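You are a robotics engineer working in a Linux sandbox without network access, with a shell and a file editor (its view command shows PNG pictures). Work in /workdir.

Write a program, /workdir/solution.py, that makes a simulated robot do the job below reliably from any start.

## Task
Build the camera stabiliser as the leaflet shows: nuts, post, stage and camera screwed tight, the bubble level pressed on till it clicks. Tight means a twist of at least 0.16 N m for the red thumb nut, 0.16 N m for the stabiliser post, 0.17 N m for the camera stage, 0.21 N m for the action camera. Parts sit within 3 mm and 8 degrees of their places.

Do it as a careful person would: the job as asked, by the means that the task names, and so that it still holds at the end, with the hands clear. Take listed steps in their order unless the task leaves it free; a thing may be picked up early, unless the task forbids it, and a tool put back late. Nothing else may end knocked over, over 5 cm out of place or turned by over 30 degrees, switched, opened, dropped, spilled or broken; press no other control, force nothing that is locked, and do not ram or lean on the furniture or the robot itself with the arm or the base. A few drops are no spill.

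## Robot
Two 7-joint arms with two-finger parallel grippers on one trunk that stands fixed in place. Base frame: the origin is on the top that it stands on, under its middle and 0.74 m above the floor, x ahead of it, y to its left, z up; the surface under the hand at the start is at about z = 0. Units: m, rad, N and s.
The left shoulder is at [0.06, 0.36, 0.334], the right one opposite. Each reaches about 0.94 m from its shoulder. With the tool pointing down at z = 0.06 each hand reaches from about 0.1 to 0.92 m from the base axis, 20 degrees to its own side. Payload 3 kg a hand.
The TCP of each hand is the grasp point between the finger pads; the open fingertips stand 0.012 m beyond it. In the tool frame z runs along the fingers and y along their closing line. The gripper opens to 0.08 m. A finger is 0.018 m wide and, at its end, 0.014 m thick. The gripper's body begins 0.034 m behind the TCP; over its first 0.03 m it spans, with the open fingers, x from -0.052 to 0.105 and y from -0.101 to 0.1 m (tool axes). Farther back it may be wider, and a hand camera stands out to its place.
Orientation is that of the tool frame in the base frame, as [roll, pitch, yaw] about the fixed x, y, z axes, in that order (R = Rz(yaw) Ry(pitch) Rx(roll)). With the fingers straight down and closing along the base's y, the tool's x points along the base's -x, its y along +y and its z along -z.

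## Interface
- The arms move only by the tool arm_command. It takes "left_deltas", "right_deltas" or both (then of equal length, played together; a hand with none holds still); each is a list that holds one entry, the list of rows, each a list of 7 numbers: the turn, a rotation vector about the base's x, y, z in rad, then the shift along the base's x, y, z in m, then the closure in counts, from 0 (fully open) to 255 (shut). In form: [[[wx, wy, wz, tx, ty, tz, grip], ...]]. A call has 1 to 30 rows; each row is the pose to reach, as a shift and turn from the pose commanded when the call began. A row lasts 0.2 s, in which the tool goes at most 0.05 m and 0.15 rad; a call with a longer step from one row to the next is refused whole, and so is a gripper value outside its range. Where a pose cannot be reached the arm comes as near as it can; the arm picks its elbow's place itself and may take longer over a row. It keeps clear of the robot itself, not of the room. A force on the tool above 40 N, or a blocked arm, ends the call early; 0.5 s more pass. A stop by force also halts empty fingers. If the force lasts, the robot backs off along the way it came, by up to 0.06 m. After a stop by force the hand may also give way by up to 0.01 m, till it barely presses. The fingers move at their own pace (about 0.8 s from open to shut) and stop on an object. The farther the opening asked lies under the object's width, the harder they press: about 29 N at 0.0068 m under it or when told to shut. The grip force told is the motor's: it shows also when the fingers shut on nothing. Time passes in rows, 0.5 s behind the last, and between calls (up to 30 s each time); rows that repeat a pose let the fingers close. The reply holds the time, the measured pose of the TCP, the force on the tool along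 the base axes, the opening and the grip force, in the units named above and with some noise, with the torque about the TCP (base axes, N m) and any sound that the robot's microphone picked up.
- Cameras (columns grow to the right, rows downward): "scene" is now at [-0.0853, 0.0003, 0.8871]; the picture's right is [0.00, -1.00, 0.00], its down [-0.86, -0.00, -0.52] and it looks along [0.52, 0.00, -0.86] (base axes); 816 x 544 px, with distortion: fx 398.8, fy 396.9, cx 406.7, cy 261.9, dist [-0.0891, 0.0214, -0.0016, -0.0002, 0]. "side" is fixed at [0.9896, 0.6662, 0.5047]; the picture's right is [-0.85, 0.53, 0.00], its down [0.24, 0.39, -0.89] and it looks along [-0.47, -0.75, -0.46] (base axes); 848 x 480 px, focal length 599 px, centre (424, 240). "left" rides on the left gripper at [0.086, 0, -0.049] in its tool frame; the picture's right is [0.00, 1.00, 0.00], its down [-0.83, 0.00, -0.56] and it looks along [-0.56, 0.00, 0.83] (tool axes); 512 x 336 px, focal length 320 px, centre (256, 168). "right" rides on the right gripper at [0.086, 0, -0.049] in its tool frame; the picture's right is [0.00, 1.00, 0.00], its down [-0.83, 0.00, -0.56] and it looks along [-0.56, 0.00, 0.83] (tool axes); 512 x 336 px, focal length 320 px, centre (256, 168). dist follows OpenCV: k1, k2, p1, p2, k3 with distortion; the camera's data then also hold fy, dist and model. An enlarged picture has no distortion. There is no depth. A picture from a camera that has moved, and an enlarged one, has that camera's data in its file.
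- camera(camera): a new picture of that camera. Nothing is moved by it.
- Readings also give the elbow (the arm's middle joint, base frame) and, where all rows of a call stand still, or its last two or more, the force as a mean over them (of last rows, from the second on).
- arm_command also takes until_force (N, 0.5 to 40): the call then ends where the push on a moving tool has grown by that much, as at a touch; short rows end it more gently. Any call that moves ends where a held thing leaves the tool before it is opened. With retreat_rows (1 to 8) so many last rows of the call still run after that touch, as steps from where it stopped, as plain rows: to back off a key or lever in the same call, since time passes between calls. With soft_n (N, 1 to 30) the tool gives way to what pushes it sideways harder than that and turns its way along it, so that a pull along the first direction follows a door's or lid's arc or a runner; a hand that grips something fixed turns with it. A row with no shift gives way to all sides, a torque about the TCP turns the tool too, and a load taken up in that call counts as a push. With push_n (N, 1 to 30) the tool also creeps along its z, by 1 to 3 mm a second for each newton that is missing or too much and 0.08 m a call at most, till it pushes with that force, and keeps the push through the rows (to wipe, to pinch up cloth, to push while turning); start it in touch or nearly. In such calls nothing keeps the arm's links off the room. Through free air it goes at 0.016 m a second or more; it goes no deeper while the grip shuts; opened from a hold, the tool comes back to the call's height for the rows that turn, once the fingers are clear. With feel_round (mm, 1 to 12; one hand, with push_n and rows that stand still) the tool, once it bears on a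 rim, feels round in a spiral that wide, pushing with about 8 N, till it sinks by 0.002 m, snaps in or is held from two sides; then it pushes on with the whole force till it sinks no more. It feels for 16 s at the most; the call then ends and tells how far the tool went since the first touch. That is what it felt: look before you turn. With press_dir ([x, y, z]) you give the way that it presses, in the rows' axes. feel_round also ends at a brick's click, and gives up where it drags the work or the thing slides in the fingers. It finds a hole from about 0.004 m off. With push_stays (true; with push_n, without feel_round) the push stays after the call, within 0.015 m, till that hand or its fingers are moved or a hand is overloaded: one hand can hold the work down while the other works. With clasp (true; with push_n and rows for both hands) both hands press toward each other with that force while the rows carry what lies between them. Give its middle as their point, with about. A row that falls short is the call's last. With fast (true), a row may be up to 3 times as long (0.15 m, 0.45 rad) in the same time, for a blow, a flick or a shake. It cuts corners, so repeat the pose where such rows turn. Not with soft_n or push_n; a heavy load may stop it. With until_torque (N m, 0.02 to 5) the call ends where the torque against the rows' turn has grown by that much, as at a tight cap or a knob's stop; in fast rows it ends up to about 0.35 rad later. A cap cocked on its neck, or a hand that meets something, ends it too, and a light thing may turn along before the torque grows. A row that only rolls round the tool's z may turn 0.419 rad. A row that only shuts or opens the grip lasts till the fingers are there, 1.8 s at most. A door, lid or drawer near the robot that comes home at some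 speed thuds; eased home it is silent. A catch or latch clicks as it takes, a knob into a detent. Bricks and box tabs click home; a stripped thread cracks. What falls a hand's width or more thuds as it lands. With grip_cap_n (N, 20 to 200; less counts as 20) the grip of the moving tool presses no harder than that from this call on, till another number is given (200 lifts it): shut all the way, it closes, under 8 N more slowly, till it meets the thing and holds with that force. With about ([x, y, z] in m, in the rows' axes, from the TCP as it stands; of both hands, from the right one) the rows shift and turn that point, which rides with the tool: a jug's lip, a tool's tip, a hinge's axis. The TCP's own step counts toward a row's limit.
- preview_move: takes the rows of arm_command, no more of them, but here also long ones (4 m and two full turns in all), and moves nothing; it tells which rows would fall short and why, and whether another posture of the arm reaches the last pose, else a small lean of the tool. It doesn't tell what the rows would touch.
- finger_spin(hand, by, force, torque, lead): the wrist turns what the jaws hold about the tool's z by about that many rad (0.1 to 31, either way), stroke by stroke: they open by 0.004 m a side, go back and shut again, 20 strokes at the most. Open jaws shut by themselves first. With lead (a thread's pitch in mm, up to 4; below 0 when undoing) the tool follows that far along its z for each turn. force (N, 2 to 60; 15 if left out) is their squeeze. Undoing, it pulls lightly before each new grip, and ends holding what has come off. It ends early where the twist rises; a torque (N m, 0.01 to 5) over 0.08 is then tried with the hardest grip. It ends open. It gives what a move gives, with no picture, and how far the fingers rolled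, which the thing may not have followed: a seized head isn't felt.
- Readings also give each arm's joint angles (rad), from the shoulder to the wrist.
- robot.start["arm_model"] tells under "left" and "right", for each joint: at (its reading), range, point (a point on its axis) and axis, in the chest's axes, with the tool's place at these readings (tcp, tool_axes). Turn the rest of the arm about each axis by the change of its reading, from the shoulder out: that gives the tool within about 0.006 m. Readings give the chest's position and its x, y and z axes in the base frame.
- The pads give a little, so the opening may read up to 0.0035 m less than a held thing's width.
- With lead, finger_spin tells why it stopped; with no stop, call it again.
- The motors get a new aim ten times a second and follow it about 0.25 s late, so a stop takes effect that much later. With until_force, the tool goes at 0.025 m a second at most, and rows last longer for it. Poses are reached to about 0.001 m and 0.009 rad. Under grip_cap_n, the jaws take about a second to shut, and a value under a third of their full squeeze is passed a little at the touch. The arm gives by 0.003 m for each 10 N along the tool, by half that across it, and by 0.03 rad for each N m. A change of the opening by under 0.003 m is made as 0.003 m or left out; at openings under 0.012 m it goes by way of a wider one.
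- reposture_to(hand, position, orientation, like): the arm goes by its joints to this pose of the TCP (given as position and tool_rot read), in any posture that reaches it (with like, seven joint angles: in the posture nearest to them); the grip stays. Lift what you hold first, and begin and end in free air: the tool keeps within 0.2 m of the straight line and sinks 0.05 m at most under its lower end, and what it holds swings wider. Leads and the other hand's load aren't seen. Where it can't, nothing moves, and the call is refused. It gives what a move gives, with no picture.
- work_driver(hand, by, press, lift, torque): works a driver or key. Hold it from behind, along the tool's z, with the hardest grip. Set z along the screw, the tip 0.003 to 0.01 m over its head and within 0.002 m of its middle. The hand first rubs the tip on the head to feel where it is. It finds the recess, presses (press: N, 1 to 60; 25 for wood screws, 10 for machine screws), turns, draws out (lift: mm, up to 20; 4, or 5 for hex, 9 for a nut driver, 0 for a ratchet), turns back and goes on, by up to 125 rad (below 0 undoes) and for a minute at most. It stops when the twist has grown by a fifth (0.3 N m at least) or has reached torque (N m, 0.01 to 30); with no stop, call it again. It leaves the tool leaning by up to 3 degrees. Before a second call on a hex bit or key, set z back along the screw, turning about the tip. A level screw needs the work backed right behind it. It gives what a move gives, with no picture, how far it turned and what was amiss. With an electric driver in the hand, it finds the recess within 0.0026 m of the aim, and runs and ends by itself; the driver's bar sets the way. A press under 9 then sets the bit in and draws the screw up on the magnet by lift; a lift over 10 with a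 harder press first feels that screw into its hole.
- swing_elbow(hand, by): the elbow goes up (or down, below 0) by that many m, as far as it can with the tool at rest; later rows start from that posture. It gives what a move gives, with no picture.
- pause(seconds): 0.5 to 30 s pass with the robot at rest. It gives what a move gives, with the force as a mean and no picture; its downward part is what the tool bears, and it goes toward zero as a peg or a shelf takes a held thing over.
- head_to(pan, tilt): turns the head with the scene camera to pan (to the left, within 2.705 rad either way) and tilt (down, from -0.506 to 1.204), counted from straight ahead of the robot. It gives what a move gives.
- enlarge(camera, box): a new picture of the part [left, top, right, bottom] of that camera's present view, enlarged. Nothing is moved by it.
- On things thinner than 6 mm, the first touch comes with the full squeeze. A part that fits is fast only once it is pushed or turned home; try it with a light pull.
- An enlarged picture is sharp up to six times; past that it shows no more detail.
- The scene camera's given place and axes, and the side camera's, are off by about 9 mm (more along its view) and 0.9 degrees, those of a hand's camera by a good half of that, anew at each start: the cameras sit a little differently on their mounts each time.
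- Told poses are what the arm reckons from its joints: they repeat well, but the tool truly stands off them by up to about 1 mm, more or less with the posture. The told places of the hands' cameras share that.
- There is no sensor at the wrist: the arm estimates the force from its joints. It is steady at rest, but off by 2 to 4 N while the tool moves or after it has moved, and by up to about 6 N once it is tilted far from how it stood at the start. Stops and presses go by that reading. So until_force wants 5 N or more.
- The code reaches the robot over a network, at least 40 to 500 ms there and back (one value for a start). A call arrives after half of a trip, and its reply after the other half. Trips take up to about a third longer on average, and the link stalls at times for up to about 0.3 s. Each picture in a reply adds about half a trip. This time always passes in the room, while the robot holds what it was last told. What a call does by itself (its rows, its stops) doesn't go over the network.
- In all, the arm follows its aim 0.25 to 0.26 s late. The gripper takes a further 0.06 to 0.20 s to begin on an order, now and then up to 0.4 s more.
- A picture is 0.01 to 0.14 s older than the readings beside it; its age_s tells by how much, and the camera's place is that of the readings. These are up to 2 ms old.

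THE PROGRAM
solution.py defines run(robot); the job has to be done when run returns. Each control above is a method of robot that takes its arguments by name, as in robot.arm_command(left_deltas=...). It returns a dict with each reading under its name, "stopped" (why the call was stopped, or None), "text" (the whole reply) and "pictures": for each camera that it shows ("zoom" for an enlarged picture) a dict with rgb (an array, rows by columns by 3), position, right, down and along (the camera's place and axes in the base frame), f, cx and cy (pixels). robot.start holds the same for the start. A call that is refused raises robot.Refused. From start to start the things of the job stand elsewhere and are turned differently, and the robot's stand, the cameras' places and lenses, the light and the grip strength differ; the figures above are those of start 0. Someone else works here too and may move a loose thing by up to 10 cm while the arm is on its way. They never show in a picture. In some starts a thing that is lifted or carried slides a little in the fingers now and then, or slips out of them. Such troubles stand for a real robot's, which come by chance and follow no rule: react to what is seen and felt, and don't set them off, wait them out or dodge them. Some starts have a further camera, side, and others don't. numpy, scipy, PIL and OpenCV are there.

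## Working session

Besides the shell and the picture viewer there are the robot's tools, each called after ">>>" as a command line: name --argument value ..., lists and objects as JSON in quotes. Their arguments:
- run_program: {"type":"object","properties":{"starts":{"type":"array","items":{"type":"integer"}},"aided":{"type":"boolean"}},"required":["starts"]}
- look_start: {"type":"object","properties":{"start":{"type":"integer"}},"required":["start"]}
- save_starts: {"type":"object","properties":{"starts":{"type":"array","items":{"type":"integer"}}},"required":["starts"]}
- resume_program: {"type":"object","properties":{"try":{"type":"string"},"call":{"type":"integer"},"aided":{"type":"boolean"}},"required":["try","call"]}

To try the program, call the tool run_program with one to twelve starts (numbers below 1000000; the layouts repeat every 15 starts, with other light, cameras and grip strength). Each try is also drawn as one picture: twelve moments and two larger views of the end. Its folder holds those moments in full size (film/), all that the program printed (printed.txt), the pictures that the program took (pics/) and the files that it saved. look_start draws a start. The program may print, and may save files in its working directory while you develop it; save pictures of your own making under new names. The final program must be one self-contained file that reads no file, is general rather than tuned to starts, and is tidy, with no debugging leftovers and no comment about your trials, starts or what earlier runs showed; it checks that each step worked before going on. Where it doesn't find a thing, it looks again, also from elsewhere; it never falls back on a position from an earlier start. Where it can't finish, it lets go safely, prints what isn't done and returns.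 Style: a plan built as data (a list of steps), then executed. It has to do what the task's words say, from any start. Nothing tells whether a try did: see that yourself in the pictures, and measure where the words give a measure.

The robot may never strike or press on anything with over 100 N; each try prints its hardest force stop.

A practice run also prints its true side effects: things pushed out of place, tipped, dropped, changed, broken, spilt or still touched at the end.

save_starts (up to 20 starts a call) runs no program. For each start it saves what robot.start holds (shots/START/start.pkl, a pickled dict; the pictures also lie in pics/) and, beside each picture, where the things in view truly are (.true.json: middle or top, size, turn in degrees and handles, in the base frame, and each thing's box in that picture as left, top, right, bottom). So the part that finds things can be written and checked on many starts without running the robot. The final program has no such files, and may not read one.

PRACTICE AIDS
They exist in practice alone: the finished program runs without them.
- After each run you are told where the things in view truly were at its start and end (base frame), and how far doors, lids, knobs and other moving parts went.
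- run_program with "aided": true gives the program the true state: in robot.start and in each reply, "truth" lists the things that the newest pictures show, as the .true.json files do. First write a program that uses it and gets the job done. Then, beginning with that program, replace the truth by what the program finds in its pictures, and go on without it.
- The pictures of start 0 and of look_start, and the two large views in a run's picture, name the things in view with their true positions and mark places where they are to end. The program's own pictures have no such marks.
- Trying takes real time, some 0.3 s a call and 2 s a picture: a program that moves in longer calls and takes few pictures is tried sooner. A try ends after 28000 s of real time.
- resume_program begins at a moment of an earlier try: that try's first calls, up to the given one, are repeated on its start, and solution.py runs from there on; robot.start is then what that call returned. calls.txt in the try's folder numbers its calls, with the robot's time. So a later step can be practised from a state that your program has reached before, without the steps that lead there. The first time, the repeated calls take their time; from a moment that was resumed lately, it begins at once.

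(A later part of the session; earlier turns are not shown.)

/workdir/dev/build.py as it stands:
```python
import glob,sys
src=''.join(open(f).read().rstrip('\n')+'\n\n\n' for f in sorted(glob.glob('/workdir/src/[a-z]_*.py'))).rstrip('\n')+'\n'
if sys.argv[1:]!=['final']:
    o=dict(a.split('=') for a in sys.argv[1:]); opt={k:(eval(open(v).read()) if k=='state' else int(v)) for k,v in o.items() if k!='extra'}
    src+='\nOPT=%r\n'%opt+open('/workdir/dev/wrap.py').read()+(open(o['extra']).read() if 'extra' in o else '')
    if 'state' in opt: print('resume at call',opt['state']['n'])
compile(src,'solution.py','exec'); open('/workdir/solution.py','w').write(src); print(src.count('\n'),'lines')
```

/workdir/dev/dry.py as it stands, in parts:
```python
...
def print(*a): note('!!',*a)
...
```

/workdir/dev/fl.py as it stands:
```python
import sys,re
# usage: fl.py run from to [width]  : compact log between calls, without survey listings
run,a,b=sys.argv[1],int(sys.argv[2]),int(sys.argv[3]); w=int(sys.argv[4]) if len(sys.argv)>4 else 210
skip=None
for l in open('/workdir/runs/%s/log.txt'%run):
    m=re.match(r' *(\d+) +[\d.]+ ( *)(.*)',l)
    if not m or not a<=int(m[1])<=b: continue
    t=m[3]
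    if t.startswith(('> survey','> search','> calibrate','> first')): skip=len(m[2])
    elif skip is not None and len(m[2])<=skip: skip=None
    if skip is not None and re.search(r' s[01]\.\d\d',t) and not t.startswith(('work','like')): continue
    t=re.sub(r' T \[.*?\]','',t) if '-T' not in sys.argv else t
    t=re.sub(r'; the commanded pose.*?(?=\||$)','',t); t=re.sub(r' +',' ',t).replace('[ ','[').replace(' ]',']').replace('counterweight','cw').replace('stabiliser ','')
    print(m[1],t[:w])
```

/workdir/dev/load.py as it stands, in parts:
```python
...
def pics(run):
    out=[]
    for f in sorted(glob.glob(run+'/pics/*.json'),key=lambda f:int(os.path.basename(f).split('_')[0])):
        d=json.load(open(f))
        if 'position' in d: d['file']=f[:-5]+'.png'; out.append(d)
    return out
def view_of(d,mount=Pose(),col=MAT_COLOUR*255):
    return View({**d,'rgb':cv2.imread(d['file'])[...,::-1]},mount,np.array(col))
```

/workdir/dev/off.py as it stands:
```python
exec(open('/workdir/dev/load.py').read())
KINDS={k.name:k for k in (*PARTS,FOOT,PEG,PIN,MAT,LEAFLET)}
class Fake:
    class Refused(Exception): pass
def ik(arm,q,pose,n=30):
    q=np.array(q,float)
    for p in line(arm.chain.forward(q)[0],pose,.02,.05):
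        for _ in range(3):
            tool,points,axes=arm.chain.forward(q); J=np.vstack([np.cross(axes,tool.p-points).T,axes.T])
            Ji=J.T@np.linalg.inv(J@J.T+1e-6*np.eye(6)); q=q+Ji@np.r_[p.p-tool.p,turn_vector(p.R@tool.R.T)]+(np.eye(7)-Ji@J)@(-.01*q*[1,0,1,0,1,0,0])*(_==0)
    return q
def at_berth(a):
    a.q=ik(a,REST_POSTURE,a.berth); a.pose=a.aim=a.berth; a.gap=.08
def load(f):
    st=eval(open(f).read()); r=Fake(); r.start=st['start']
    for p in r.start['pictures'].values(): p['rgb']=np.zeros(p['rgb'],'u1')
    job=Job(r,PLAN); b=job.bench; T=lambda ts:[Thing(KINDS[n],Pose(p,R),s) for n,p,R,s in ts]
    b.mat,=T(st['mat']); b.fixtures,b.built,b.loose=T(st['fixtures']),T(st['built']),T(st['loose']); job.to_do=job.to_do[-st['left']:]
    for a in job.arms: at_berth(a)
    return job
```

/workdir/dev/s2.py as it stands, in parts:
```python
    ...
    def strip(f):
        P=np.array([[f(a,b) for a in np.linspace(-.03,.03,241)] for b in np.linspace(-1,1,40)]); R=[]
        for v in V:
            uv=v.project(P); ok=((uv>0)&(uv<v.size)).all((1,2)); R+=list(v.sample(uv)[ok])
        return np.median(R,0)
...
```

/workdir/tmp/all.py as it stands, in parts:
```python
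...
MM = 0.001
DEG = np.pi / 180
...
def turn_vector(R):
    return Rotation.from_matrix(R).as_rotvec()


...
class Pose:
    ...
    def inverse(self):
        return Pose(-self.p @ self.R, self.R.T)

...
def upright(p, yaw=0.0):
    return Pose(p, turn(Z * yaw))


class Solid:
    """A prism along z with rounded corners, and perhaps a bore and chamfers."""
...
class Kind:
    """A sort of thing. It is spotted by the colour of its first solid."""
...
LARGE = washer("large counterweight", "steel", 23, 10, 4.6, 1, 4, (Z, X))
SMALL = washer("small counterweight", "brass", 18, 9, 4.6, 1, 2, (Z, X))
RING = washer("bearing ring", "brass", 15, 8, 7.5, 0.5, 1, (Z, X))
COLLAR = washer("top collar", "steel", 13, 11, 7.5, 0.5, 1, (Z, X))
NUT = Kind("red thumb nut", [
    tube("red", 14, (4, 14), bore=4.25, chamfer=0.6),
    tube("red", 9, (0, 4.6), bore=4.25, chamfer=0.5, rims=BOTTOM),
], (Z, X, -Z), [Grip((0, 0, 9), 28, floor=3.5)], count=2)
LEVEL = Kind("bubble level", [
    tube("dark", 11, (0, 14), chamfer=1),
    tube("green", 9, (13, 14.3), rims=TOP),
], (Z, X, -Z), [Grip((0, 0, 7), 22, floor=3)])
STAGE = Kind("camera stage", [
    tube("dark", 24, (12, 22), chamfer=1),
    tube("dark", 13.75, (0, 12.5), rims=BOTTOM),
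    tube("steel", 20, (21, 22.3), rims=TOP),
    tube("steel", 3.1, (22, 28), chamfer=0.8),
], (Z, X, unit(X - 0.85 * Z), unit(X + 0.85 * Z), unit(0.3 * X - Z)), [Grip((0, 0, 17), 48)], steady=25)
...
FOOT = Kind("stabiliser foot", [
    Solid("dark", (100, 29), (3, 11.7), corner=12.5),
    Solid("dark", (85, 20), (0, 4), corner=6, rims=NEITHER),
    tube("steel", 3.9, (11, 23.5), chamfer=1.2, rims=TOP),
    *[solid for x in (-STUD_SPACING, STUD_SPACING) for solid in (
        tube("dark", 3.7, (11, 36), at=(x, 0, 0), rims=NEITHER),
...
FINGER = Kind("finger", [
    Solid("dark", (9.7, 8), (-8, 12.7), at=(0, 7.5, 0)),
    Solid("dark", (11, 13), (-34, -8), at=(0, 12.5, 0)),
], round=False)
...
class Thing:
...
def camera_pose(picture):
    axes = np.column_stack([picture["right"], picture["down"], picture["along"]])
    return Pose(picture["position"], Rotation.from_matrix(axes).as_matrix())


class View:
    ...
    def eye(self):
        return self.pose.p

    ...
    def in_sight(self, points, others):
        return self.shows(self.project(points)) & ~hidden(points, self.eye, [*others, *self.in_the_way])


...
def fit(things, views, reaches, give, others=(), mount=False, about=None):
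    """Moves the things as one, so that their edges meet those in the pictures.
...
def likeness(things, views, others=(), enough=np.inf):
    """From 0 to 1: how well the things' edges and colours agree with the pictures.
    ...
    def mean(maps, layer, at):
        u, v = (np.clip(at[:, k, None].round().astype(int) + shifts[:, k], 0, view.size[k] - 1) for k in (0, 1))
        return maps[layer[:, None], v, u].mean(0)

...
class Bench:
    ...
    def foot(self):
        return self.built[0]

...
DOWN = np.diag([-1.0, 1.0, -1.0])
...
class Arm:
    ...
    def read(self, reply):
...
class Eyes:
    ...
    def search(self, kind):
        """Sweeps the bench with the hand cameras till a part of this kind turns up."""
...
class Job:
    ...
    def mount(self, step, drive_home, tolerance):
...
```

```bash
cd /workdir; cat > tmp/th.py <<'E'
import re,glob,sys
for f in sorted(glob.glob('runs/02[013-9]_*/log.txt')+glob.glob('runs/03*_*/log.txt')):
    cur=None
    for l in open(f):
        if 'STEP' in l: step=l.split('STEP')[1].split('wall')[0].split()[-1]
        if '> thread_on' in l: cur=[]
        if cur is not None:
            t=re.sub(r' +',' ',l).replace('[ ','[').replace(' ]',']').strip()
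            if ' tip [' in t: cur.append('  '+re.sub(r' yaw \S+ tilt \S+','',t.split(' ',2)[2]))
            elif '_force=' in t or '_round' in t: cur.append('     '+re.sub(r' T \[.*?\] gap.*?el \S+ q','',t.split(' ',4)[4])[:170])
            if re.search('FAILED|> turn_t|> sight|> push_to',l):
                if step in sys.argv[1:] and sum('tip' in c for c in cur)>1: print(f[5:-8],step,l.split()[0]); print('\n'.join(cur))
                cur=None
E
python tmp/th.py nut stage | cut -c1-170
```

```text
020_start17 nut 307
  tip [487.7 -94.2 65.8] home [487.1 -94.3 68.7] load [0.5 0.4 15.7] foot [490.4 -22.3 12.]
     n4 g255 _force=8 p [487.1 -94.4 81.4] yaw -121.6 tilt 0.3 F [-0.5, -1.1, 0.8] stopped in row 3: F was asked; the commanded pose now lies on the row's line, as far al
  tip [487.7 -94. 65.8] home [487.1 -94.2 68.5] load [0.5 0.4 15.5] foot [490.6 -22.1 12.]
     n4 g255 _force=8 p [486.9 -93.8 81.3] yaw -121.6 tilt 0.3 F [-0.9, -1.2, 1.2] stopped in row 3: F was asked; the commanded pose now lies on the row's line, as far al
     n3 g255 push_n=8 _round=4 p [486.1 -96.3 76.1] yaw -121.6 tilt 0.3 F [1.1, -1.2, 1.3] the right tool went since the first touch: [-0.001, -0.0028, -0.0052] | stopped
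     n2 g255 _force=8 p [486.1 -96.3 76.1] yaw -121.6 tilt 0.3 F [0.8, -1.3, 1.7] stopped in row 2: F was asked; the commanded pose now lies on the row's line, as far alo
020_start18 nut 266
  tip [494.9 -72.7 65.8] home [495. -71.8 69.3] load [0.6 -0.6 16.3] foot [494.5 -0.3 12.]
     n4 g255 _force=8 p [495. -73.1 81.5] yaw 40.5 tilt 0.7 F [0.4, -0.6, 0.2] stopped in row 3: F was asked; the commanded pose now lies on the row's line, as far along 
  tip [495. -72.3 65.8] home [494.7 -71.7 70.1] load [-0.8 -0.2 17.1] foot [494.7 -0.2 12.]
     n4 g255 _force=8 p [495. -72.1 81.2] yaw 40.3 tilt 3.9 F [0.0, -0.9, -1.8] stopped in row 3: F was asked; the commanded pose now lies on the row's line, as far along
     n3 g255 push_n=8 _round=4 p [497.1 -69. 76.3] yaw 40.3 tilt 3.8 F [-0.1, -1.7, 1.5] the left tool went since the first touch: [0.0018, 0.0031, -0.0053] | stopped in 
     n2 g255 _force=8 p [497. -69. 76.3] yaw 40.4 tilt 3.8 F [-0.4, -1.1, 1.1] stopped in row 2: F was asked; the commanded pose now lies on the row's line, as far along 
020_start19 nut 242
  tip [495.4 72. 65.8] home [497.7 77.2 73.] load [-4.3 -1.2 20.3] foot [494.4 -0.2 12.]
     n4 g255 _force=8 p [498.1 77.7 89.3] yaw -109.5 tilt 4.6 F [-0.3, -0.1, -1.6] stopped in row 3: F was asked; the commanded pose now lies on the row's line, as far al
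  tip [495.3 71.6 65.8] home [497.3 78.2 74.4] load [-4.8 -1.1 22.] foot [494.2 -0.4 12.]
     n4 g255 _force=8 p [497.2 77.8 89.] yaw -109.7 tilt 6.4 F [1.3, -0.2, -0.5] stopped in row 2: F was asked; the commanded pose now lies on the row's line, as far alon
     n3 g255 push_n=8 _round=4 p [495.4 73.5 83.6] yaw -110.1 tilt 6.3 F [0.3, -0.6, -0.8] the right tool went since the first touch: [-0.0019, -0.0047, -0.0051] | stoppe
     n2 g255 _force=8 p [495.4 73.5 83.6] yaw -110.1 tilt 6.3 F [0.1, -0.7, -0.7] stopped in row 2: F was asked; the commanded pose now lies on the row's line, as far alo
020_start19 nut 316
  tip [490.2 -76.5 65.8] home [490.2 -76.9 68.8] load [0.5 -0.3 15.8] foot [492.5 -4.8 12.]
     n4 g255 _force=8 p [490.2 -76.4 81.2] yaw -127.2 tilt 0.8 F [-1.1, -0.4, -2.0] stopped in row 3: F was asked; the commanded pose now lies on the row's line, as far a
  tip [490. -77.4 65.8] home [490.5 -77.3 68.4] load [-0.1 -0.3 15.5] foot [492.4 -5.5 12.]
     n4 g255 _force=8 p [490.3 -76.9 76.3] yaw -126.3 tilt 0.8 F [0.3, -0.3, -0.5] stopped in row 4: F was asked; the commanded pose now lies on the row's line, as far al
020_start20 nut 267
  tip [495.6 -72.3 65.8] home [496. -72.5 68.8] load [-0.1 -0.4 15.8] foot [496. -0.1 12.]
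     n4 g255 _force=8 p [495.2 -72.5 80.9] yaw -140.9 tilt 0.2 F [0.5, 0.6, 0.8] stopped in row 3: F was asked; the commanded pose now lies on the row's line, as far alon
  tip [495.5 -71.9 65.8] home [495.8 -72.2 68.8] load [-0.4 -0.5 15.8] foot [496.2 0.2 12.]
     n4 g255 _force=8 p [496. -72.5 80.9] yaw -140.9 tilt 1.3 F [0.1, -0.7, 0.0] stopped in row 3: F was asked; the commanded pose now lies on the row's line, as far alon
     n3 g255 push_n=8 _round=4 p [495.6 -73.3 76.2] yaw -141.3 tilt 1.6 F [-0.5, -4.6, 0.7] the right tool went since the first touch: [-0.0003, -0.0012, 0.0] | stopped i
     n2 g255 _force=8 p [495.5 -73.3 76.2] yaw -141.3 tilt 1.7 F [0.4, -0.8, 0.2] stopped in row 2: F was asked; the commanded pose now lies on the row's line, as far alo
020_start22 nut 194
  tip [494.4 172.5 65.8] home [494.1 173.2 69.] load [-0.4 0.6 16.] foot [494.7 100. 12.]
     n4 g255 _force=8 p [494.1 173.9 79.8] yaw -118.6 tilt 0.1 F [-1.0, 0.0, 1.9] stopped in row 4: F was asked; the commanded pose now lies on the row's line, as far alo
  tip [494.2 172.6 65.8] home [493.1 171.7 68.] load [-2.1 0.8 14.9] foot [494.2 100.1 12.]
     n4 g255 _force=8 p [493.3 172.1 80.7] yaw -118.9 tilt 13.5 F [0.1, -0.4, 2.4] stopped in row 4: F was asked; the commanded pose now lies on the row's line, as far al
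     n3 g255 push_n=8 _round=4 p [491.9 169.1 75.6] yaw -118.9 tilt 13.8 F [0.3, 0.2, 2.7] the right tool went since the first touch: [-0.0016, -0.0033, -0.0051] | stoppe
     n2 g255 _force=8 p [491.7 169.1 75.6] yaw -118.9 tilt 13.8 F [-0.8, -1.0, 2.3] stopped in row 2: F was asked; the commanded pose now lies on the row's line, as far a
020_start25 nut 291
  tip [496.5 -72. 65.8] home [497. -72.1 70.3] load [-0. -0.4 17.3] foot [496.4 -0.3 12.]
     n4 g255 _force=8 p [497. -71.9 82.9] yaw -134.1 tilt 0.7 F [1.1, -0.3, -1.3] stopped in row 3: F was asked; the commanded pose now lies on the row's line, as far alo
  tip [496.7 -71.8 65.8] home [497.3 -71.8 70.4] load [-0.2 -0.4 17.4] foot [496.5 -0.2 12.]
     n4 g255 _force=8 p [498. -71.6 83.4] yaw -133.6 tilt 0.8 F [0.9, -1.1, -0.6] stopped in row 3: F was asked; the commanded pose now lies on the row's line, as far alo
     n3 g255 push_n=8 _round=4 p [495.4 -71.1 78.4] yaw -133.7 tilt 0.6 F [1.2, -0.9, -0.3] the right tool went since the first touch: [-0.0029, 0.0005, -0.0051] | stoppe
     n2 g255 _force=8 p [495.4 -71.1 78.4] yaw -133.7 tilt 0.6 F [0.6, -1.1, -0.1] stopped in row 2: F was asked; the commanded pose now lies on the row's line, as far al
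023_start30 stage 273
  tip [495.2 -2.5 189.] home [494.5 -2.5 197.] load [-0.3 -0.7 17.5] foot [495.2 -2.5 12.]
     n3 g255 _force=8 p [493.8 -2.5 207.] yaw 69.0 tilt 0.4 F [-0.8, -0.3, 1.3] stopped in row 3: F was asked; the commanded pose now lies on the row's line, as far along
  tip [495.3 -3. 189.] home [494.6 -2.9 196.8] load [-0.5 -0.8 17.3] foot [495.2 -3. 12.]
     n3 g255 _force=8 p [494.5 -3.8 206.8] yaw 68.5 tilt 1.1 F [-0.9, 1.8, -0.2] stopped in row 3: F was asked; the commanded pose now lies on the row's line, as far alon
     n3 g255 push_n=8 _round=4 p [495.9 -2.5 200.7] yaw 68.5 tilt 1.1 F [0.2, 0.4, 2.1] the left tool went since the first touch: [0.0013, 0.001, -0.006] | stopped in row
     n1 g255 _force=8 p [496. -2.6 200.7] yaw 68.5 tilt 1.1 F [-0.5, 0.9, 2.1] stopped in row 1: F was asked; the commanded pose now lies on the row's line, as far along 
023_start35 stage 374
  tip [493.2 2.1 189.] home [494.4 2.4 195.9] load [0.6 1.1 16.4] foot [493.2 2.1 12.]
     n3 g255 _force=8 p [495.1 2.2 206.7] yaw 67.9 tilt 0.8 F [0.5, 0.1, -0.7] stopped in row 3: F was asked; the commanded pose now lies on the row's line, as far along 
  tip [493. 2. 189.] home [494.5 3.1 195.1] load [1.3 1. 15.7] foot [493.1 2.1 12.]
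     n3 g255 _force=8 p [494.7 2.8 206.7] yaw 67.0 tilt 1.1 F [0.3, 0.7, -1.1] stopped in row 3: F was asked; the commanded pose now lies on the row's line, as far along 
     n3 g255 push_n=8 _round=4 p [492.9 0.7 200.8] yaw 67.0 tilt 0.9 F [0.9, 1.0, 0.7] the left tool went since the first touch: [-0.0022, -0.0022, -0.0059] | stopped in 
     n2 g255 _force=8 p [492.9 0.6 200.8] yaw 67.0 tilt 0.9 F [0.9, 1.2, 0.2] stopped in row 2: F was asked; the commanded pose now lies on the row's line, as far along a
023_start39 stage 412
  tip [488.6 98.6 189.] home [489.1 98.5 196.3] load [-0.1 0.6 16.8] foot [488.6 98.6 12.]
     n3 g255 _force=8 p [489.6 98.5 206.2] yaw 78.4 tilt 1.0 F [1.8, 0.0, 4.1] stopped in row 3: F was asked; the commanded pose now lies on the row's line, as far along 
  tip [488.7 98.8 189.] home [489.3 98.7 196.2] load [0. 0.6 16.7] foot [488.7 98.7 12.]
     n3 g255 _force=8 p [490.2 98.3 206.3] yaw 77.9 tilt 0.5 F [1.3, 0.7, 1.6] stopped in row 3: F was asked; the commanded pose now lies on the row's line, as far along 
     n3 g255 push_n=8 _round=4 p [488.5 96.9 200.2] yaw 77.9 tilt 0.2 F [2.6, 0.8, 4.2] the left tool went since the first touch: [-0.0017, -0.0015, -0.006] | stopped in 
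     n1 g255 _force=8 p [488.7 96.9 200.2] yaw 77.9 tilt 0.2 F [2.5, 2.6, 3.1] stopped in row 1: F was asked; the commanded pose now lies on the row's line, as far along 
023_start44 stage 181
  tip [495.5 -100.9 189.] home [494.8 -101.5 196.3] load [-0.8 -0.2 16.8] foot [495.5 -100.8 12.]
     n3 g255 _force=8 p [495.1 -101. 205.1] yaw 57.4 tilt 0.3 F [0.8, 0.3, 0.9] stopped in row 3: F was asked; the commanded pose now lies on the row's line, as far along
  tip [495.3 -100.9 189.] home [494.3 -101.6 196.6] load [-1. -0.4 17.1] foot [495.4 -100.7 12.]
     n3 g255 _force=8 p [494.5 -101.8 205.7] yaw 57.4 tilt 0.4 F [0.4, -0.4, 1.0] stopped in row 3: F was asked; the commanded pose now lies on the row's line, as far alo
     n3 g255 push_n=8 _round=4 p [496.2 -99.6 199.4] yaw 57.5 tilt 0.4 F [0.1, -1.8, 1.6] the left tool went since the first touch: [0.0014, 0.0024, -0.0061] | stopped in
     n1 g255 _force=8 p [496.3 -99.8 199.4] yaw 57.5 tilt 0.4 F [-1.1, -0.2, 6.6]
```

```bash
cd /workdir; ls runs/020_start17/pics | head; ls runs/020_start17/pics | wc -l; python dev/fl.py 020_start17 283 307 220 | grep -v " work 0"; grep -n "truth\|centre" dev/build.py | head
```

```text
000_left.json
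000_left.png
000_right.json
000_right.png
000_scene.json
000_scene.png
000_side.json
000_side.png
007_scene.json
007_scene.png
320
283 . r n13 g0 p [547. -245.4 95.7] yaw 89.9 tilt 0.1 F [-0.3, -0.6, 0.0] gap 79.5 gf 0 el 0.61 q [-0.1 0.3 0.3 2.4 -0.2 0.5 -1.2] 
284 red thumb nut [545.2 -246. 12.] yaw 1.7 tilt 0.0 s0.68 | err [0.2 0. 0.] true yaw -56.0 tilt 0
284 > grip right red thumb nut 
285 . r n2 g121 p [545.2 -245.4 83.] yaw 91.7 tilt 0.1 F [-0.4, -0.8, 0.5] gap 41.5 gf 0 el 0.60 q 
286 likeness grip 0.64 red thumb nut [545.1 -245.5 12.1] yaw 1.7 tilt 0.0 s0.68 | err [0.1 0.5 0.1] true yaw -56.0 tilt 0
287 . r n1 g121 p [545.3 -245.3 73.] yaw 91.7 tilt 0.1 F [-0.1, -0.3, 0.2] gap 41.5 gf 0 el 0.60 q 
288 . r n5 g121 _force=8 p [545.2 -244.9 27.4] yaw 91.7 tilt 0.1 F [-0.4, -0.5, 0.3] gap 41.5 gf 0 el 0.57 q 
289 . r n1 g255 p [545.4 -244.9 27.6] yaw 91.7 tilt 0.1 F [-0.4, -0.4, 0.3] gap 25.9 gf 43 el 0.57 q 
289 grasp [545.2 -246. 28.] yaw -88.3 tilt 180.0 gap 42 margin 18 cost 0.21 load [0.5 0. 15.5] yaw -90.0 tilt 179.9
289 > lift right red thumb nut
290 likeness measure_load 0.20 red thumb nut [545.7 -246.2 13.5] yaw 1.7 tilt 0.8 s0.68 | err [0.6 -0.3 1.5] true yaw -52.0 tilt 0
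291 . r n3 g255 p [545.2 -245.2 47.7] yaw 91.7 tilt 0.1 F [-1.1, -1.2, -0.8] gap 25.9 gf 44 el 0.59 q 
292 . r n2 g255 p [545.7 -245.5 82.9] yaw 91.6 tilt 0.1 F [-0.4, -1.6, -0.9] gap 25.9 gf 44 el 0.60 q 
292 illusion [1.8 0. -1.9] [0. -0.8 0.] known [0.5 0.4 15.5] yaw -90.0 tilt 179.8
293 . r n5 g255 p [489.7 -94.8 126.4] yaw 73.2 tilt 0.1 F [1.3, -1.4, 0.7] gap 25.9 gf 44 el 0.62 q 
294 . r n8 g255 p [489.3 -94.3 126.] yaw -121.5 tilt 0.3 F [-0.8, -1.1, -1.3] gap 25.9 gf 44 el 0.61 q 
294 > thread_on right 
294 > line_up right 
295 likeness measure_load 0.84 red thumb nut [490.5 -92.4 112.2] yaw 148.4 tilt 0.2 s0.68 | err [0.5 0.6 1.2] true yaw 95.0 tilt 0
296 . r n1 g255 p [487.7 -94.6 126.] yaw -121.6 tilt 0.2 F [0.1, -0.8, -1.1] gap 25.9 gf 44 el 0.61 q 
297 likeness measure_load 0.84 red thumb nut [488.5 -92.2 112.1] yaw 148.4 tilt 0.4 s0.68 | err [0.6 0.8 1.1] true yaw 95.0 tilt 0
297 tip [487.7 -94.2 65.8] home [487.1 -94.3 68.7] yaw 58.4 tilt 179.5 load [0.5 0.4 15.7] yaw -90.0 tilt 179.5 foot [490.4 -22.3 12.] yaw 87.4 tilt 0.0
298 . r n5 g255 p [486.8 -94. 84.] yaw -121.6 tilt 0.3 F [-0.4, -1.7, -0.7] gap 25.9 gf 44 el 0.59 q 
299 . r n4 g255 _force=8 p [487.1 -94.4 81.4] yaw -121.6 tilt 0.3 F [-0.5, -1.1, 0.8] gap 25.9 gf 44 el 0.59 q stopped in row 3: F was asked
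300 . r n5 g255 p [486.8 -94. 126.1] yaw -121.6 tilt 0.7 F [-0.4, -0.7, -0.8] gap 25.9 gf 44 el 0.61 q 
300 > line_up right 
301 likeness measure_load 0.85 red thumb nut [487.5 -91.5 112.] yaw 148.4 tilt 1.1 s0.68 | err [0.6 0.5 1.] true yaw 95.0 tilt 1
301 tip [487.7 -94. 65.8] home [487.1 -94.2 68.5] yaw 58.4 tilt 179.9 load [0.5 0.4 15.5] yaw -90.0 tilt 179.9 foot [490.6 -22.1 12.] yaw 87.2 tilt 0.0
302 . r n5 g255 p [487.1 -93.6 84.1] yaw -121.6 tilt 0.3 F [0.2, -1.0, -0.2] gap 25.9 gf 43 el 0.59 q 
303 . r n4 g255 p [487.1 -94.8 84.4] yaw -121.6 tilt 0.4 F [-0.5, -0.6, -0.4] gap 25.9 gf 44 el 0.59 q 
304 . r n4 g255 p [487.2 -93.8 83.7] yaw -121.6 tilt 0.3 F [-0.1, -1.1, 0.3] gap 25.9 gf 44 el 0.59 q 
305 . r n4 g255 _force=8 p [486.9 -93.8 81.3] yaw -121.6 tilt 0.3 F [-0.9, -1.2, 1.2] gap 25.9 gf 44 el 0.59 q stopped in row 3: F was asked
306 . r n3 g255 push_n=8 _round=4 p [486.1 -96.3 76.1] yaw -121.6 tilt 0.3 F [1.1, -1.2, 1.3] gap 25.9 gf 44 el 0.59 q the right tool went since the first touch: [-0.001, -0.0028, -0.0052] | stopped in row 3: it sank and bea
307 . r n2 g255 _force=8 p [486.1 -96.3 76.1] yaw -121.6 tilt 0.3 F [0.8, -1.3, 1.7] gap 25.9 gf 43 el 0.59 q stopped in row 2: F was asked
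307 > turn_tight right 
```

```bash
cd /workdir; ls runs/020_start17/pics | sed -n 100,130p | tr '\n' ' '; cat runs/020_start17/pics/$(ls runs/020_start17/pics | grep json | sed -n 60p); echo; sed -n 286,298p runs/020_start17/calls.txt | cut -c1-200
```

```text
155_zoom.png 160_zoom.json 160_zoom.png 164_zoom.json 164_zoom.png 166_zoom.json 166_zoom.png 173_zoom.json 173_zoom.png 177_zoom.json 177_zoom.png 180_zoom.json 180_zoom.png 185_zoom.json 185_zoom.png 189_zoom.json 189_zoom.png 191_zoom.json 191_zoom.png 195_zoom.json 195_zoom.png 199_zoom.json 199_zoom.png 208_zoom.json 208_zoom.png 213_zoom.json 213_zoom.png 215_zoom.json 215_zoom.png 217_zoom.json 217_zoom.png {"position": [0.3032, -0.3601, 0.0638], "right": [-1.0, 0.0007, -0.0056], "down": [-0.0025, 0.8268, 0.5625], "along": [0.0051, 0.5625, -0.8268], "f": 1144.4, "cx": 304.3, "cy": -235.9, "age_s": 0.046}
286 541.6 s enlarge
287 542.5 s arm_command
288 545.0 s arm_command
289 546.3 s arm_command
290 546.5 s enlarge
291 548.0 s arm_command
292 549.0 s arm_command
293 550.8 s arm_command
294 553.0 s arm_command
295 553.2 s enlarge
296 554.3 s arm_command
297 554.5 s enlarge
298 556.6 s arm_command
```

```bash
cd /workdir; cat > tmp/drift.py <<'E'
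exec(open('/workdir/dev/off.py').read())
import re
run=sys.argv[1]
st=eval(open(run+'/state02.txt').read())['start']
lens={}
for s in ('left','right'):
    P=Pose(st[s+'_position'],Rotation.from_euler('xyz',st[s+'_tool_rot']).as_matrix()); lens[s[0]]=P.inverse()@camera_pose(st['pictures'][s]); print(s,lens[s[0]].p*1000)
calls={}
for l in open(run+'/log.txt'):
    m=re.match(r' *(\d+) +[\d.]+ +\. (\w) .*?n(\d+) g(\d+).*? p \[(.*?)\] yaw (\S+)',l)
    if m: calls[int(m[1])]=(m[2],np.array(m[5].split(),float),int(m[3]),int(m[4]),float(m[6]))
P=[d for d in pics(run)]
idx=[int(os.path.basename(d['file']).split('_')[0]) for d in P]
enl=[int(l.split()[0]) for l in open(run+'/calls.txt') if 'enlarge' in l]
Z_=[d for d in P if 'zoom' in d['file']]
print(len(enl),len(Z_))
for n,d in zip(enl,Z_):
    if n-1 in calls and d['position'][2]<0.6:
        s,p,k,g,yaw=calls[n-1]; t=camera_pose(d)@lens[s].inverse()
        if int(sys.argv[2])<n<int(sys.argv[3]): print(n,s,k,g,(t.p*1000-p).round(1),round(Pose(R=t.R@DOWN).yaw/DEG-yaw,1))
E
python tmp/drift.py runs/020_start17 200 330
```

```text
left [ 85.6    -1.115 -48.8  ]
right [ 86.4     0.671 -49.6  ]
155 155
250 r 19 0 [ 0.4  0.5 -0.2] 0.1
252 r 12 0 [ 0.1 -0.2 -0.3] 0.1
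254 r 13 0 [ 0.4  0.9 -0. ] 0.0
256 r 26 121 [-0.6  0.4 -0.3] 0.2
260 r 1 255 [-0.8  0.2 -0.1] 0.1
265 r 12 255 [-0.6  0.8 -0.4] 0.2
269 r 5 255 [-0.5  0.9 -0.3] 0.1
282 r 12 0 [ 0.2 -0.1  0.1] 0.1
284 r 13 0 [ 0.3  1.  -0.3] 0.1
286 r 2 121 [ 0.3  0.9 -0.2] 0.0
290 r 1 255 [ 0.6  0.9 -0.4] 0.0
295 r 8 255 [-0.4  0.1 -0. ] -0.1
297 r 1 255 [-0.7  0.7 -0.2] 0.0
301 r 5 255 [-0.7  0.9 -0.5] 0.0
```

```bash
cd /workdir; cat > tmp/drift.py <<'E'
exec(open('/workdir/dev/off.py').read())
import re
np.set_printoptions(precision=2)
for run in sys.argv[1:]:
  st=eval(open(run+'/state02.txt').read())['start']
  lens={}
  for s in ('left','right'):
    P=Pose(st[s+'_position'],Rotation.from_euler('xyz',st[s+'_tool_rot']).as_matrix()); lens[s[0]]=P.inverse()@camera_pose(st['pictures'][s])
  calls={}
  for l in open(run+'/log.txt'):
    m=re.match(r' *(\d+) +[\d.]+ +\. (\w) .*?n(\d+) g(\d+).*? p \[(.*?)\] yaw (\S+)',l)
    if m: calls[int(m[1])]=(m[2],np.array(m[5].split(),float),int(m[3]),int(m[4]),float(m[6]))
  P=[d for d in pics(run)]
  enl=[int(l.split()[0]) for l in open(run+'/calls.txt') if 'enlarge' in l]
  Z_=[d for d in P if 'zoom' in d['file']]
  for side in 'lr':
    A=[];B=[];Q=[]
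    for n,d in zip(enl,Z_):
      if n-1 in calls and d['position'][2]<0.6 and calls[n-1][0]==side:
        s,p,k,g,yaw=calls[n-1]; c=camera_pose(d); R=c.R@lens[s].R.T
        A.append(np.hstack([R,np.eye(3)])); B.append(c.p*1000-p); Q.append((R,p))
    if len(A)<8: continue
    A=np.vstack(A);B=np.concatenate(B); x0=np.r_[86,0,-49,0,0,0]
    x=x0+np.linalg.solve(A.T@A+1e-2*np.eye(6),A.T@(B-A@x0)); res=(B-A@x).reshape(-1,3)
    print(run[-7:],side,len(res),'start lens',lens[side].p*1000,'fit lens',x[:3],'offset',x[3:],'res sd',res.std(0),'max',abs(res).max(0), 'Rlens',turn_vector(lens[side].R@np.array([[0,1,0],[-.83,0,-.56],[-.56,0,.83]]))/DEG)
E
python tmp/drift.py runs/020_start1[5-9] runs/020_start2? runs/023_start3[015]
```

```text
start15 l 31 start lens [ 86.99   0.81 -47.72] fit lens [ 87.5   -0.09 -47.53] offset [0.6  0.89 0.22] res sd [0.16 0.18 0.13] max [0.37 0.39 0.5 ] Rlens [-0.05 -0.23 -0.08]
start15 r 63 start lens [ 86.35  -0.67 -49.41] fit lens [ 86.    -0.14 -49.19] offset [-0.2  -0.5   0.26] res sd [0.14 0.17 0.19] max [0.38 0.41 0.52] Rlens [-0.08 -0.2  -0.1 ]
start16 l 20 start lens [ 86.35   1.08 -48.49] fit lens [ 85.98   0.04 -48.72] offset [-0.47  1.12  0.01] res sd [0.21 0.13 0.16] max [0.48 0.3  0.38] Rlens [ 0.03 -0.21  0.03]
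start16 r 61 start lens [ 85.6   -0.77 -49.7 ] fit lens [ 85.95  -0.07 -49.1 ] offset [ 0.31 -0.61  0.5 ] res sd [0.18 0.17 0.19] max [0.63 0.54 0.51] Rlens [-0.08 -0.21 -0.01]
start17 l 39 start lens [ 85.6   -1.11 -48.8 ] fit lens [ 86.    -0.04 -48.96] offset [ 0.32 -0.93 -0.23] res sd [0.16 0.15 0.24] max [0.45 0.35 0.61] Rlens [-0.01 -0.27 -0.06]
start17 r 95 start lens [ 86.4    0.67 -49.6 ] fit lens [ 86.1    0.15 -48.75] offset [-0.11  0.56  0.63] res sd [0.18 0.17 0.16] max [0.7  0.49 0.43] Rlens [ 0.01 -0.31  0.02]
start18 l 45 start lens [ 85.7   -0.89 -48.6 ] fit lens [ 86.    -0.02 -48.24] offset [ 0.33 -0.93  0.4 ] res sd [0.19 0.18 0.14] max [0.49 0.54 0.31] Rlens [-0.02 -0.26 -0.01]
start18 r 72 start lens [ 86.2    0.57 -49.5 ] fit lens [ 85.99   0.04 -48.95] offset [-0.2   0.55  0.49] res sd [0.16 0.16 0.17] max [0.38 0.41 0.4 ] Rlens [ 0.04 -0.25 -0.01]
start19 l 52 start lens [ 87.1   -0.19 -48.5 ] fit lens [ 85.99   0.03 -48.88] offset [-1.1  -0.07 -0.16] res sd [0.16 0.14 0.19] max [0.48 0.33 0.48] Rlens [ 0.   -0.21 -0.02]
start19 r 83 start lens [ 85.4   -0.04 -49.6 ] fit lens [ 85.96   0.1  -49.06] offset [0.65 0.07 0.54] res sd [0.17 0.15 0.19] max [0.41 0.47 0.67] Rlens [ 0.07 -0.18  0.01]
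start20 l 40 start lens [ 86.3    0.76 -48.9 ] fit lens [ 85.98   0.09 -49.16] offset [-0.19  0.72 -0.44] res sd [0.25 0.17 0.19] max [0.88 0.48 0.62] Rlens [ 0.09 -0.25  0.05]
start20 r 78 start lens [ 85.8   -0.52 -49.33] fit lens [ 86.07  -0.   -48.77] offset [ 0.27 -0.46  0.46] res sd [0.17 0.16 0.18] max [0.48 0.51 0.57] Rlens [ 0.1  -0.33  0.01]
start21 l 59 start lens [ 86.5    1.07 -48.8 ] fit lens [ 85.9    0.05 -48.87] offset [-0.28  0.79 -0.06] res sd [0.19 0.21 0.2 ] max [0.71 0.61 0.88] Rlens [ 0.03 -0.21  0.03]
start21 r 62 start lens [ 85.6   -0.36 -49.5 ] fit lens [ 85.91  -0.08 -49.09] offset [ 0.2  -0.44  0.31] res sd [0.17 0.18 0.17] max [0.36 0.52 0.5 ] Rlens [ 0.01 -0.14 -0.  ]
start22 r 71 start lens [ 85.8    0.54 -49.53] fit lens [ 86.04  -0.1  -48.9 ] offset [0.15 0.58 0.51] res sd [0.19 0.23 0.23] max [0.47 0.85 0.97] Rlens [-0.05 -0.27 -0.04]
start23 l 29 start lens [ 87.2   -0.14 -48.43] fit lens [ 86.07   0.02 -48.93] offset [-0.94  0.22 -0.29] res sd [0.14 0.14 0.22] max [0.29 0.27 0.64] Rlens [-0.04 -0.26 -0.04]
start23 r 42 start lens [ 85.4    0.11 -49.4 ] fit lens [ 85.97  -0.04 -49.14] offset [ 0.64 -0.01  0.38] res sd [0.15 0.19 0.25] max [0.41 0.55 0.9 ] Rlens [-0.05 -0.2  -0.01]
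start25 l 46 start lens [ 86.3    0.92 -48.97] fit lens [ 92.06 -14.37   3.3 ] offset [ -1.81 -14.3   60.72] res sd [ 21.95 119.23  24.65] max [ 70.83 797.71  79.35] Rlens [-0.03 -0.2  -0.02]
start25 r 105 start lens [ 85.7   -0.32 -49.47] fit lens [ 88.09   6.77 -51.25] offset [-2.44  6.17  4.14] res sd [22.98 64.21 22.14] max [133.38 460.26  77.69] Rlens [ 0.03 -0.2  -0.03]
start30 l 80 start lens [ 87.    -0.34 -48.43] fit lens [ 85.97   0.02 -48.97] offset [-1.04 -0.13 -0.23] res sd [0.14 0.17 0.2 ] max [0.31 0.44 0.59] Rlens [ 0.06 -0.18  0.  ]
start30 r 20 start lens [ 85.4    0.34 -49.6 ] fit lens [ 85.9   -0.07 -49.11] offset [0.53 0.16 0.53] res sd [0.12 0.14 0.16] max [0.23 0.34 0.43] Rlens [-0.03 -0.08  0.02]
start31 l 77 start lens [ 86.6    1.1  -48.55] fit lens [ 86.05  -0.05 -48.88] offset [-0.62  0.97 -0.25] res sd [0.15 0.17 0.17] max [0.52 0.65 0.41] Rlens [ 0.02 -0.26  0.03]
start31 r 21 start lens [ 85.7   -0.54 -49.43] fit lens [ 85.99   0.06 -49.04] offset [ 0.43 -0.63  0.46] res sd [0.11 0.13 0.14] max [0.27 0.29 0.32] Rlens [ 0.09 -0.25  0.06]
start35 l 94 start lens [ 86.4    1.08 -48.5 ] fit lens [ 86.01  -0.06 -48.98] offset [-0.13  1.18 -0.26] res sd [0.2  0.24 0.2 ] max [0.77 0.85 0.57] Rlens [-0.07 -0.24  0.05]
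start35 r 20 start lens [ 85.7   -0.94 -49.7 ] fit lens [ 85.99  -0.12 -48.29] offset [ 0.19 -0.56  1.36] res sd [0.26 0.15 0.23] max [0.93 0.24 0.55] Rlens [-0.07 -0.23 -0.01]
```

```bash
cd /workdir; cat > tmp/zb.py <<'E'
import re,glob,sys,numpy as np,collections
np.set_printoptions(precision=2,suppress=True)
by=collections.defaultdict(list); byk=collections.defaultdict(list)
for f in sorted(glob.glob('runs/02[03]_*/log.txt')):
    side=None
    for l in open(f):
        m=re.match(r' *(\d+) +[\d.]+ +\. (\w) .*? p \[(.*?)\] yaw (\S+) tilt (\S+)',l)
        if m: side,yaw,tilt=m[2],float(m[4]),float(m[5])
        m=re.search(r'likeness measure_load (\S+) (.*?) \[.*err \[(.*?)\]',l)
        if m and float(m[1])>0.45 and tilt<3:
            e=np.array(m[3].split(),float)
            if abs(e).max()<4:
                a=np.deg2rad(yaw); t=np.r_[e,-(e[0]*np.cos(a)+e[1]*np.sin(a))]
                by[f[9:-8],side].append(t); byk[m[2]].append(t)
for d in (by,byk):
  for k,v in d.items():
    v=np.array(v); print(k,len(v),'mean x y z toolx',v.mean(0),'sd',v.std(0))
E
python tmp/zb.py
```

```text
('start15', 'r') 10 mean x y z toolx [-0.71 -0.33  1.4   0.49] sd [0.53 0.46 0.33 0.63]
('start15', 'l') 12 mean x y z toolx [ 0.19  1.09  0.46 -0.74] sd [0.3  0.37 0.43 0.71]
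('start16', 'r') 5 mean x y z toolx [-0.02 -0.76  1.7   0.73] sd [0.26 0.96 0.21 0.67]
('start16', 'l') 2 mean x y z toolx [ 0.15  0.35  1.9  -0.15] sd [0.05 0.15 0.4  0.05]
('start17', 'r') 16 mean x y z toolx [0.14 0.56 1.61 0.72] sd [0.53 0.6  0.42 0.61]
('start17', 'l') 9 mean x y z toolx [-0.12 -0.94  1.14  0.96] sd [0.37 0.35 0.38 0.23]
('start18', 'r') 11 mean x y z toolx [-0.49  0.63  1.55  0.74] sd [0.69 0.44 0.36 0.64]
('start18', 'l') 9 mean x y z toolx [ 0.34 -1.11  0.63  0.34] sd [0.22 0.48 0.38 0.84]
('start19', 'r') 12 mean x y z toolx [0.59 0.08 0.83 0.63] sd [0.43 0.73 0.36 0.69]
('start19', 'l') 9 mean x y z toolx [-1.49  0.58  1.56  1.42] sd [0.38 0.76 0.39 0.58]
('start20', 'r') 14 mean x y z toolx [ 0.07 -0.68  0.92  1.18] sd [0.81 0.87 0.33 0.47]
('start20', 'l') 8 mean x y z toolx [0.01 0.12 0.85 0.08] sd [0.33 0.33 0.28 0.38]
('start21', 'r') 14 mean x y z toolx [-0.68 -0.69  0.53  1.17] sd [1.01 0.76 0.32 0.77]
('start21', 'l') 7 mean x y z toolx [-0.29  0.71  0.81  0.52] sd [0.16 0.48 0.23 0.57]
('start22', 'r') 11 mean x y z toolx [-0.69  0.6   1.27  1.  ] sd [0.65 0.49 0.54 0.44]
('start23', 'r') 4 mean x y z toolx [-0.28  0.45  1.35  0.67] sd [0.55 0.35 0.29 0.29]
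('start23', 'l') 2 mean x y z toolx [-2.4   0.   -0.05  2.4 ] sd [0.4  0.1  0.15 0.4 ]
('start25', 'r') 36 mean x y z toolx [ 0.36 -0.42  1.19  0.31] sd [0.36 0.52 0.5  0.65]
('start25', 'l') 27 mean x y z toolx [0.66 1.34 0.86 0.44] sd [0.42 0.8  0.71 1.57]
('start30', 'r') 3 mean x y z toolx [ 0.53 -0.1   1.3   0.2 ] sd [0.45 0.37 0.33 0.17]
('start30', 'l') 18 mean x y z toolx [-1.16 -0.35  1.24  1.16] sd [0.55 0.73 0.8  0.64]
('start31', 'r') 2 mean x y z toolx [-0.85 -1.45  1.4   1.8 ] sd [0.85 0.45 0.   0.1 ]
('start31', 'l') 19 mean x y z toolx [-0.72  1.29  0.33 -0.11] sd [0.67 0.37 0.41 0.91]
('start35', 'r') 3 mean x y z toolx [-0.97 -0.43  0.43  1.21] sd [0.71 0.48 0.29 0.21]
('start35', 'l') 39 mean x y z toolx [ 0.19  0.56  1.21 -0.19] sd [0.32 0.55 0.46 0.75]
('start36', 'r') 3 mean x y z toolx [-0.9  -0.17  1.3   0.88] sd [0.57 0.33 0.14 0.63]
('start36', 'l') 10 mean x y z toolx [1.18 0.64 0.96 0.07] sd [0.36 1.05 0.53 1.27]
('start38', 'r') 4 mean x y z toolx [0.45 0.45 1.6  0.24] sd [0.54 0.17 0.25 0.18]
('start38', 'l') 23 mean x y z toolx [-0.75  0.26  0.9   0.25] sd [0.34 0.34 0.46 0.36]
('start39', 'l') 30 mean x y z toolx [-0.18  0.82  0.72 -0.63] sd [0.28 0.33 0.42 0.57]
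('start42', 'r') 2 mean x y z toolx [-1.55 -1.05  1.1   1.66] sd [0.35 0.05 0.2  0.24]
('start42', 'l') 14 mean x y z toolx [-0.08 -1.03  1.32  1.15] sd [0.64 0.28 0.46 0.31]
('start44', 'r') 5 mean x y z toolx [ 0.58 -0.02  2.76  1.09] sd [0.64 0.8  0.34 0.36]
('start44', 'l') 6 mean x y z toolx [-0.37 -0.68  0.82  0.4 ] sd [0.51 0.54 0.32 0.86]
large counterweight 83 mean x y z toolx [-0.5  -0.07  1.4   0.98] sd [0.94 0.82 0.61 0.68]
small counterweight 31 mean x y z toolx [-0.18 -0.31  1.    0.49] sd [0.58 0.79 0.52 0.74]
red thumb nut 33 mean x y z toolx [0.53 0.38 1.21 0.74] sd [0.47 0.76 0.65 0.62]
stabiliser post 188 mean x y z toolx [-0.02  0.29  0.84  0.05] sd [0.68 0.9  0.54 0.95]
bearing ring 8 mean x y z toolx [-0.19 -0.06  1.12  0.54] sd [0.34 0.91 0.2  0.45]
gimbal handle 1 mean x y z toolx [-1.7   0.2   1.4   1.64] sd [0. 0. 0. 0.]
bubble level 16 mean x y z toolx [-0.29  0.92  1.15  0.94] sd [0.94 1.29 0.57 1.31]
camera stage 27 mean x y z toolx [-0.23  0.17  1.21 -0.03] sd [0.67 0.83 0.63 0.77]
action camera 12 mean x y z toolx [-0.17  0.73  1.    1.32] sd [0.87 0.97 0.66 0.57]
```

```bash
cd /workdir; cat > dev/views.py <<'E'
exec(open('/workdir/dev/off.py').read())
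import re
LENS=np.array([.086,0,-.049])
class Run:
    def __init__(s,run):
        s.run=run='/workdir/runs/'+run; s.st=eval(open(run+'/state02.txt').read()); st=s.st['start']; s.b={}; s.lens={}
        for k in ('left','right'):
            P=Pose(st[k+'_position'],Rotation.from_euler('xyz',st[k+'_tool_rot']).as_matrix()); c=camera_pose(st['pictures'][k])
            s.b[k[0]]=c.p-P(LENS); s.lens[k[0]]=Pose(LENS,P.R.T@c.R)
        enl=[int(l.split()[0]) for l in open(run+'/calls.txt') if 'enlarge' in l]
        s.pic=dict(zip(enl,[d for d in pics(run) if 'zoom' in d['file']])); s.log=open(run+'/log.txt').read().split('\n')
        s.side={}; s.gap={}
        for l in s.log:
            m=re.match(r' *(\d+) +[\d.]+ +\. (\w) .* gap (\S+)',l)
            if m: s.side[int(m[1])+1]=m[2]; s.gap[int(m[1])+1]=float(m[3])*MM
        s.mount={k:Pose(*c[0]) for k,c in zip('rl',s.st['cams'])}; s.col={k:c[1] for k,c in zip('rl',s.st['cams'])}
    def view(s,n,fix=True):
        k=s.side[n]; d=dict(s.pic[n]); d['position']=np.array(d['position'])-s.b[k]*fix
        v=view_of(d,s.mount[k],s.col[k]); v.tool=v.told@s.lens[k].inverse()
        v.in_the_way=[Thing(FINGER,v.tool@upright(Y*side*s.gap[n]/2,np.arccos(side))) for side in (1,-1)]
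        return v
    def calibration(s,k):
        a=[int(l.split()[0]) for l in s.log if '> calibrate '+k in l][0]; b=[int(l.split()[0]) for l in s.log if ' mount [' in l and int(l.split()[0])>a][0]
        return [n for n in s.pic if a<n<=b and s.side.get(n)==k]
    def things(s,key): return [Thing(KINDS[n],Pose(p,R),sc) for n,p,R,sc in s.st[key]]
E
cat > tmp/zc.py <<'E'
exec(open('/workdir/dev/views.py').read())
np.set_printoptions(precision=2)
def FK(top=11.7,hx=100,hy=29,c=12.5,lo=3): return Kind('f',[Solid("dark",(hx,hy),(lo,top),corner=c),*FOOT.solids[1:]],round=False)
STUDS_=Kind('s',[s for s in FOOT.solids[2:] if s.colour=='steel'],round=False); PL=Kind('p',FOOT.solids[:1],round=False)
for run in sys.argv[1:]:
    r=Run(run)
    for k in 'lr':
        V=[r.view(n) for n in r.calibration(k)]; foot=r.things('built')[0]; others=r.things('loose')+r.things('fixtures')
        m=fit([foot],V,(3,2,1.5,1,1),(3,3,0.3,0,0,1),others,mount=True)
        out=[]
        for K in (STUDS_,PL):
            t=Thing(K,foot.pose); fit([t],V,(2,1.5,1,1),(3,3,3,0,0,1),others+([foot] if 0 else [])); out.append((t.pose.p-foot.pose.p)*1000)
        print(run,k,len(V),'foot',foot.pose.p*1000,'studs',out[0],'plate',out[1],'mount',m.p*1000,turn_vector(m.R)/DEG,flush=True)
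        zs=[]
        for t in others:
            if t.pose.tilt<DEG and t.kind in (LARGE,SMALL,NUT,STAGE,LEVEL,RING,COLLAR) and t.pose.p[2]>.01:
                W=[v for v in V if v.in_sight(t.hull,[o for o in others if o is not t]).mean()>.8]
                if len(W)>=3:
                    t=copy(t); fit([t],W,(4,3,2,1.5,1,1),(3,3,3,0,0,0),[]); zs.append('%s %.1f (%d %.2f)'%(t.kind.name[:5],t.pose.p[2]*1000-12,len(W),likeness([t],W)))
        print('    ',zs)
E
python tmp/zc.py 020_start17 020_start18 020_start19 023_start35
```

```text
020_start17 l 7 foot [495.33   0.57  11.94] studs [-0.14 -0.01  0.99] plate [-0.01  0.01 -0.1 ] mount [5.81 1.42 0.24] [-0.22 -0.5  -0.1 ]
     ['red t -0.3 (5 0.54)', 'top c 0.0 (3 0.53)', 'bubbl -0.2 (4 0.61)', 'large 0.5 (3 0.51)']
020_start17 r 8 foot [495.89  -0.55  11.93] studs [-0.05  0.11  1.08] plate [ 0.04 -0.12 -0.12] mount [-1.84  2.28 -3.92] [ 0.25 -0.75  0.6 ]
     ['camer -0.3 (4 0.63)', 'top c 0.6 (5 0.52)', 'bubbl -0.1 (5 0.57)', 'large 1.1 (5 0.46)']
020_start18 l 7 foot [495.37   0.03  12.06] studs [-0.15  0.17  0.78] plate [ 0.03 -0.02 -0.08] mount [-1.18 -4.36  0.82] [ 0.1 -0.2  0.3]
     ['red t 0.9 (3 0.67)', 'bubbl 0.8 (5 0.53)', 'large 0.5 (4 0.54)']
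020_start18 r 8 foot [495.15   0.3   12.  ] studs [-0.12  0.04  0.98] plate [ 0.03 -0.01 -0.11] mount [-2.16  3.39 -1.99] [-0.18  0.02  0.04]
     ['red t 0.7 (3 0.63)', 'camer 0.1 (5 0.56)', 'bubbl 0.5 (6 0.54)', 'large 0.3 (3 0.52)']
020_start19 l 7 foot [495.04   0.69  11.87] studs [-0.24  0.07  1.19] plate [ 0.   -0.02 -0.08] mount [ 0.06  2.33 -9.4 ] [ 0.41 -0.38 -0.21]
     ['camer 0.5 (4 0.52)', 'bubbl -1.3 (3 0.49)']
020_start19 r 8 foot [494.86  -0.33  11.64] studs [-0.03  0.15  1.3 ] plate [-0.02 -0.03 -0.19] mount [-1.8   6.21 -1.48] [ 0.68  0.06 -0.27]
     ['camer -0.3 (5 0.49)', 'bubbl -0.1 (5 0.48)']
023_start35 l 8 foot [495.8    0.24  12.18] studs [-0.12  0.01  0.77] plate [-0.    0.01 -0.09] mount [-1.66 -4.18  0.03] [0.36 0.21 0.56]
     ['small 0.3 (4 0.69)', 'top c 0.6 (6 0.49)', 'large 0.4 (5 0.48)', 'large 0.3 (3 0.49)', 'small 0.4 (5 0.67)']
023_start35 r 8 foot [494.34   2.04  11.85] studs [ 0.05 -0.02  0.99] plate [-0.02 -0.06 -0.1 ] mount [  2.86   6.09 -11.44] [-0.4  -0.34 -0.1 ]
     ['top c 0.4 (6 0.42)', 'large -0.7 (3 0.43)', 'small 0.3 (3 0.63)']
```

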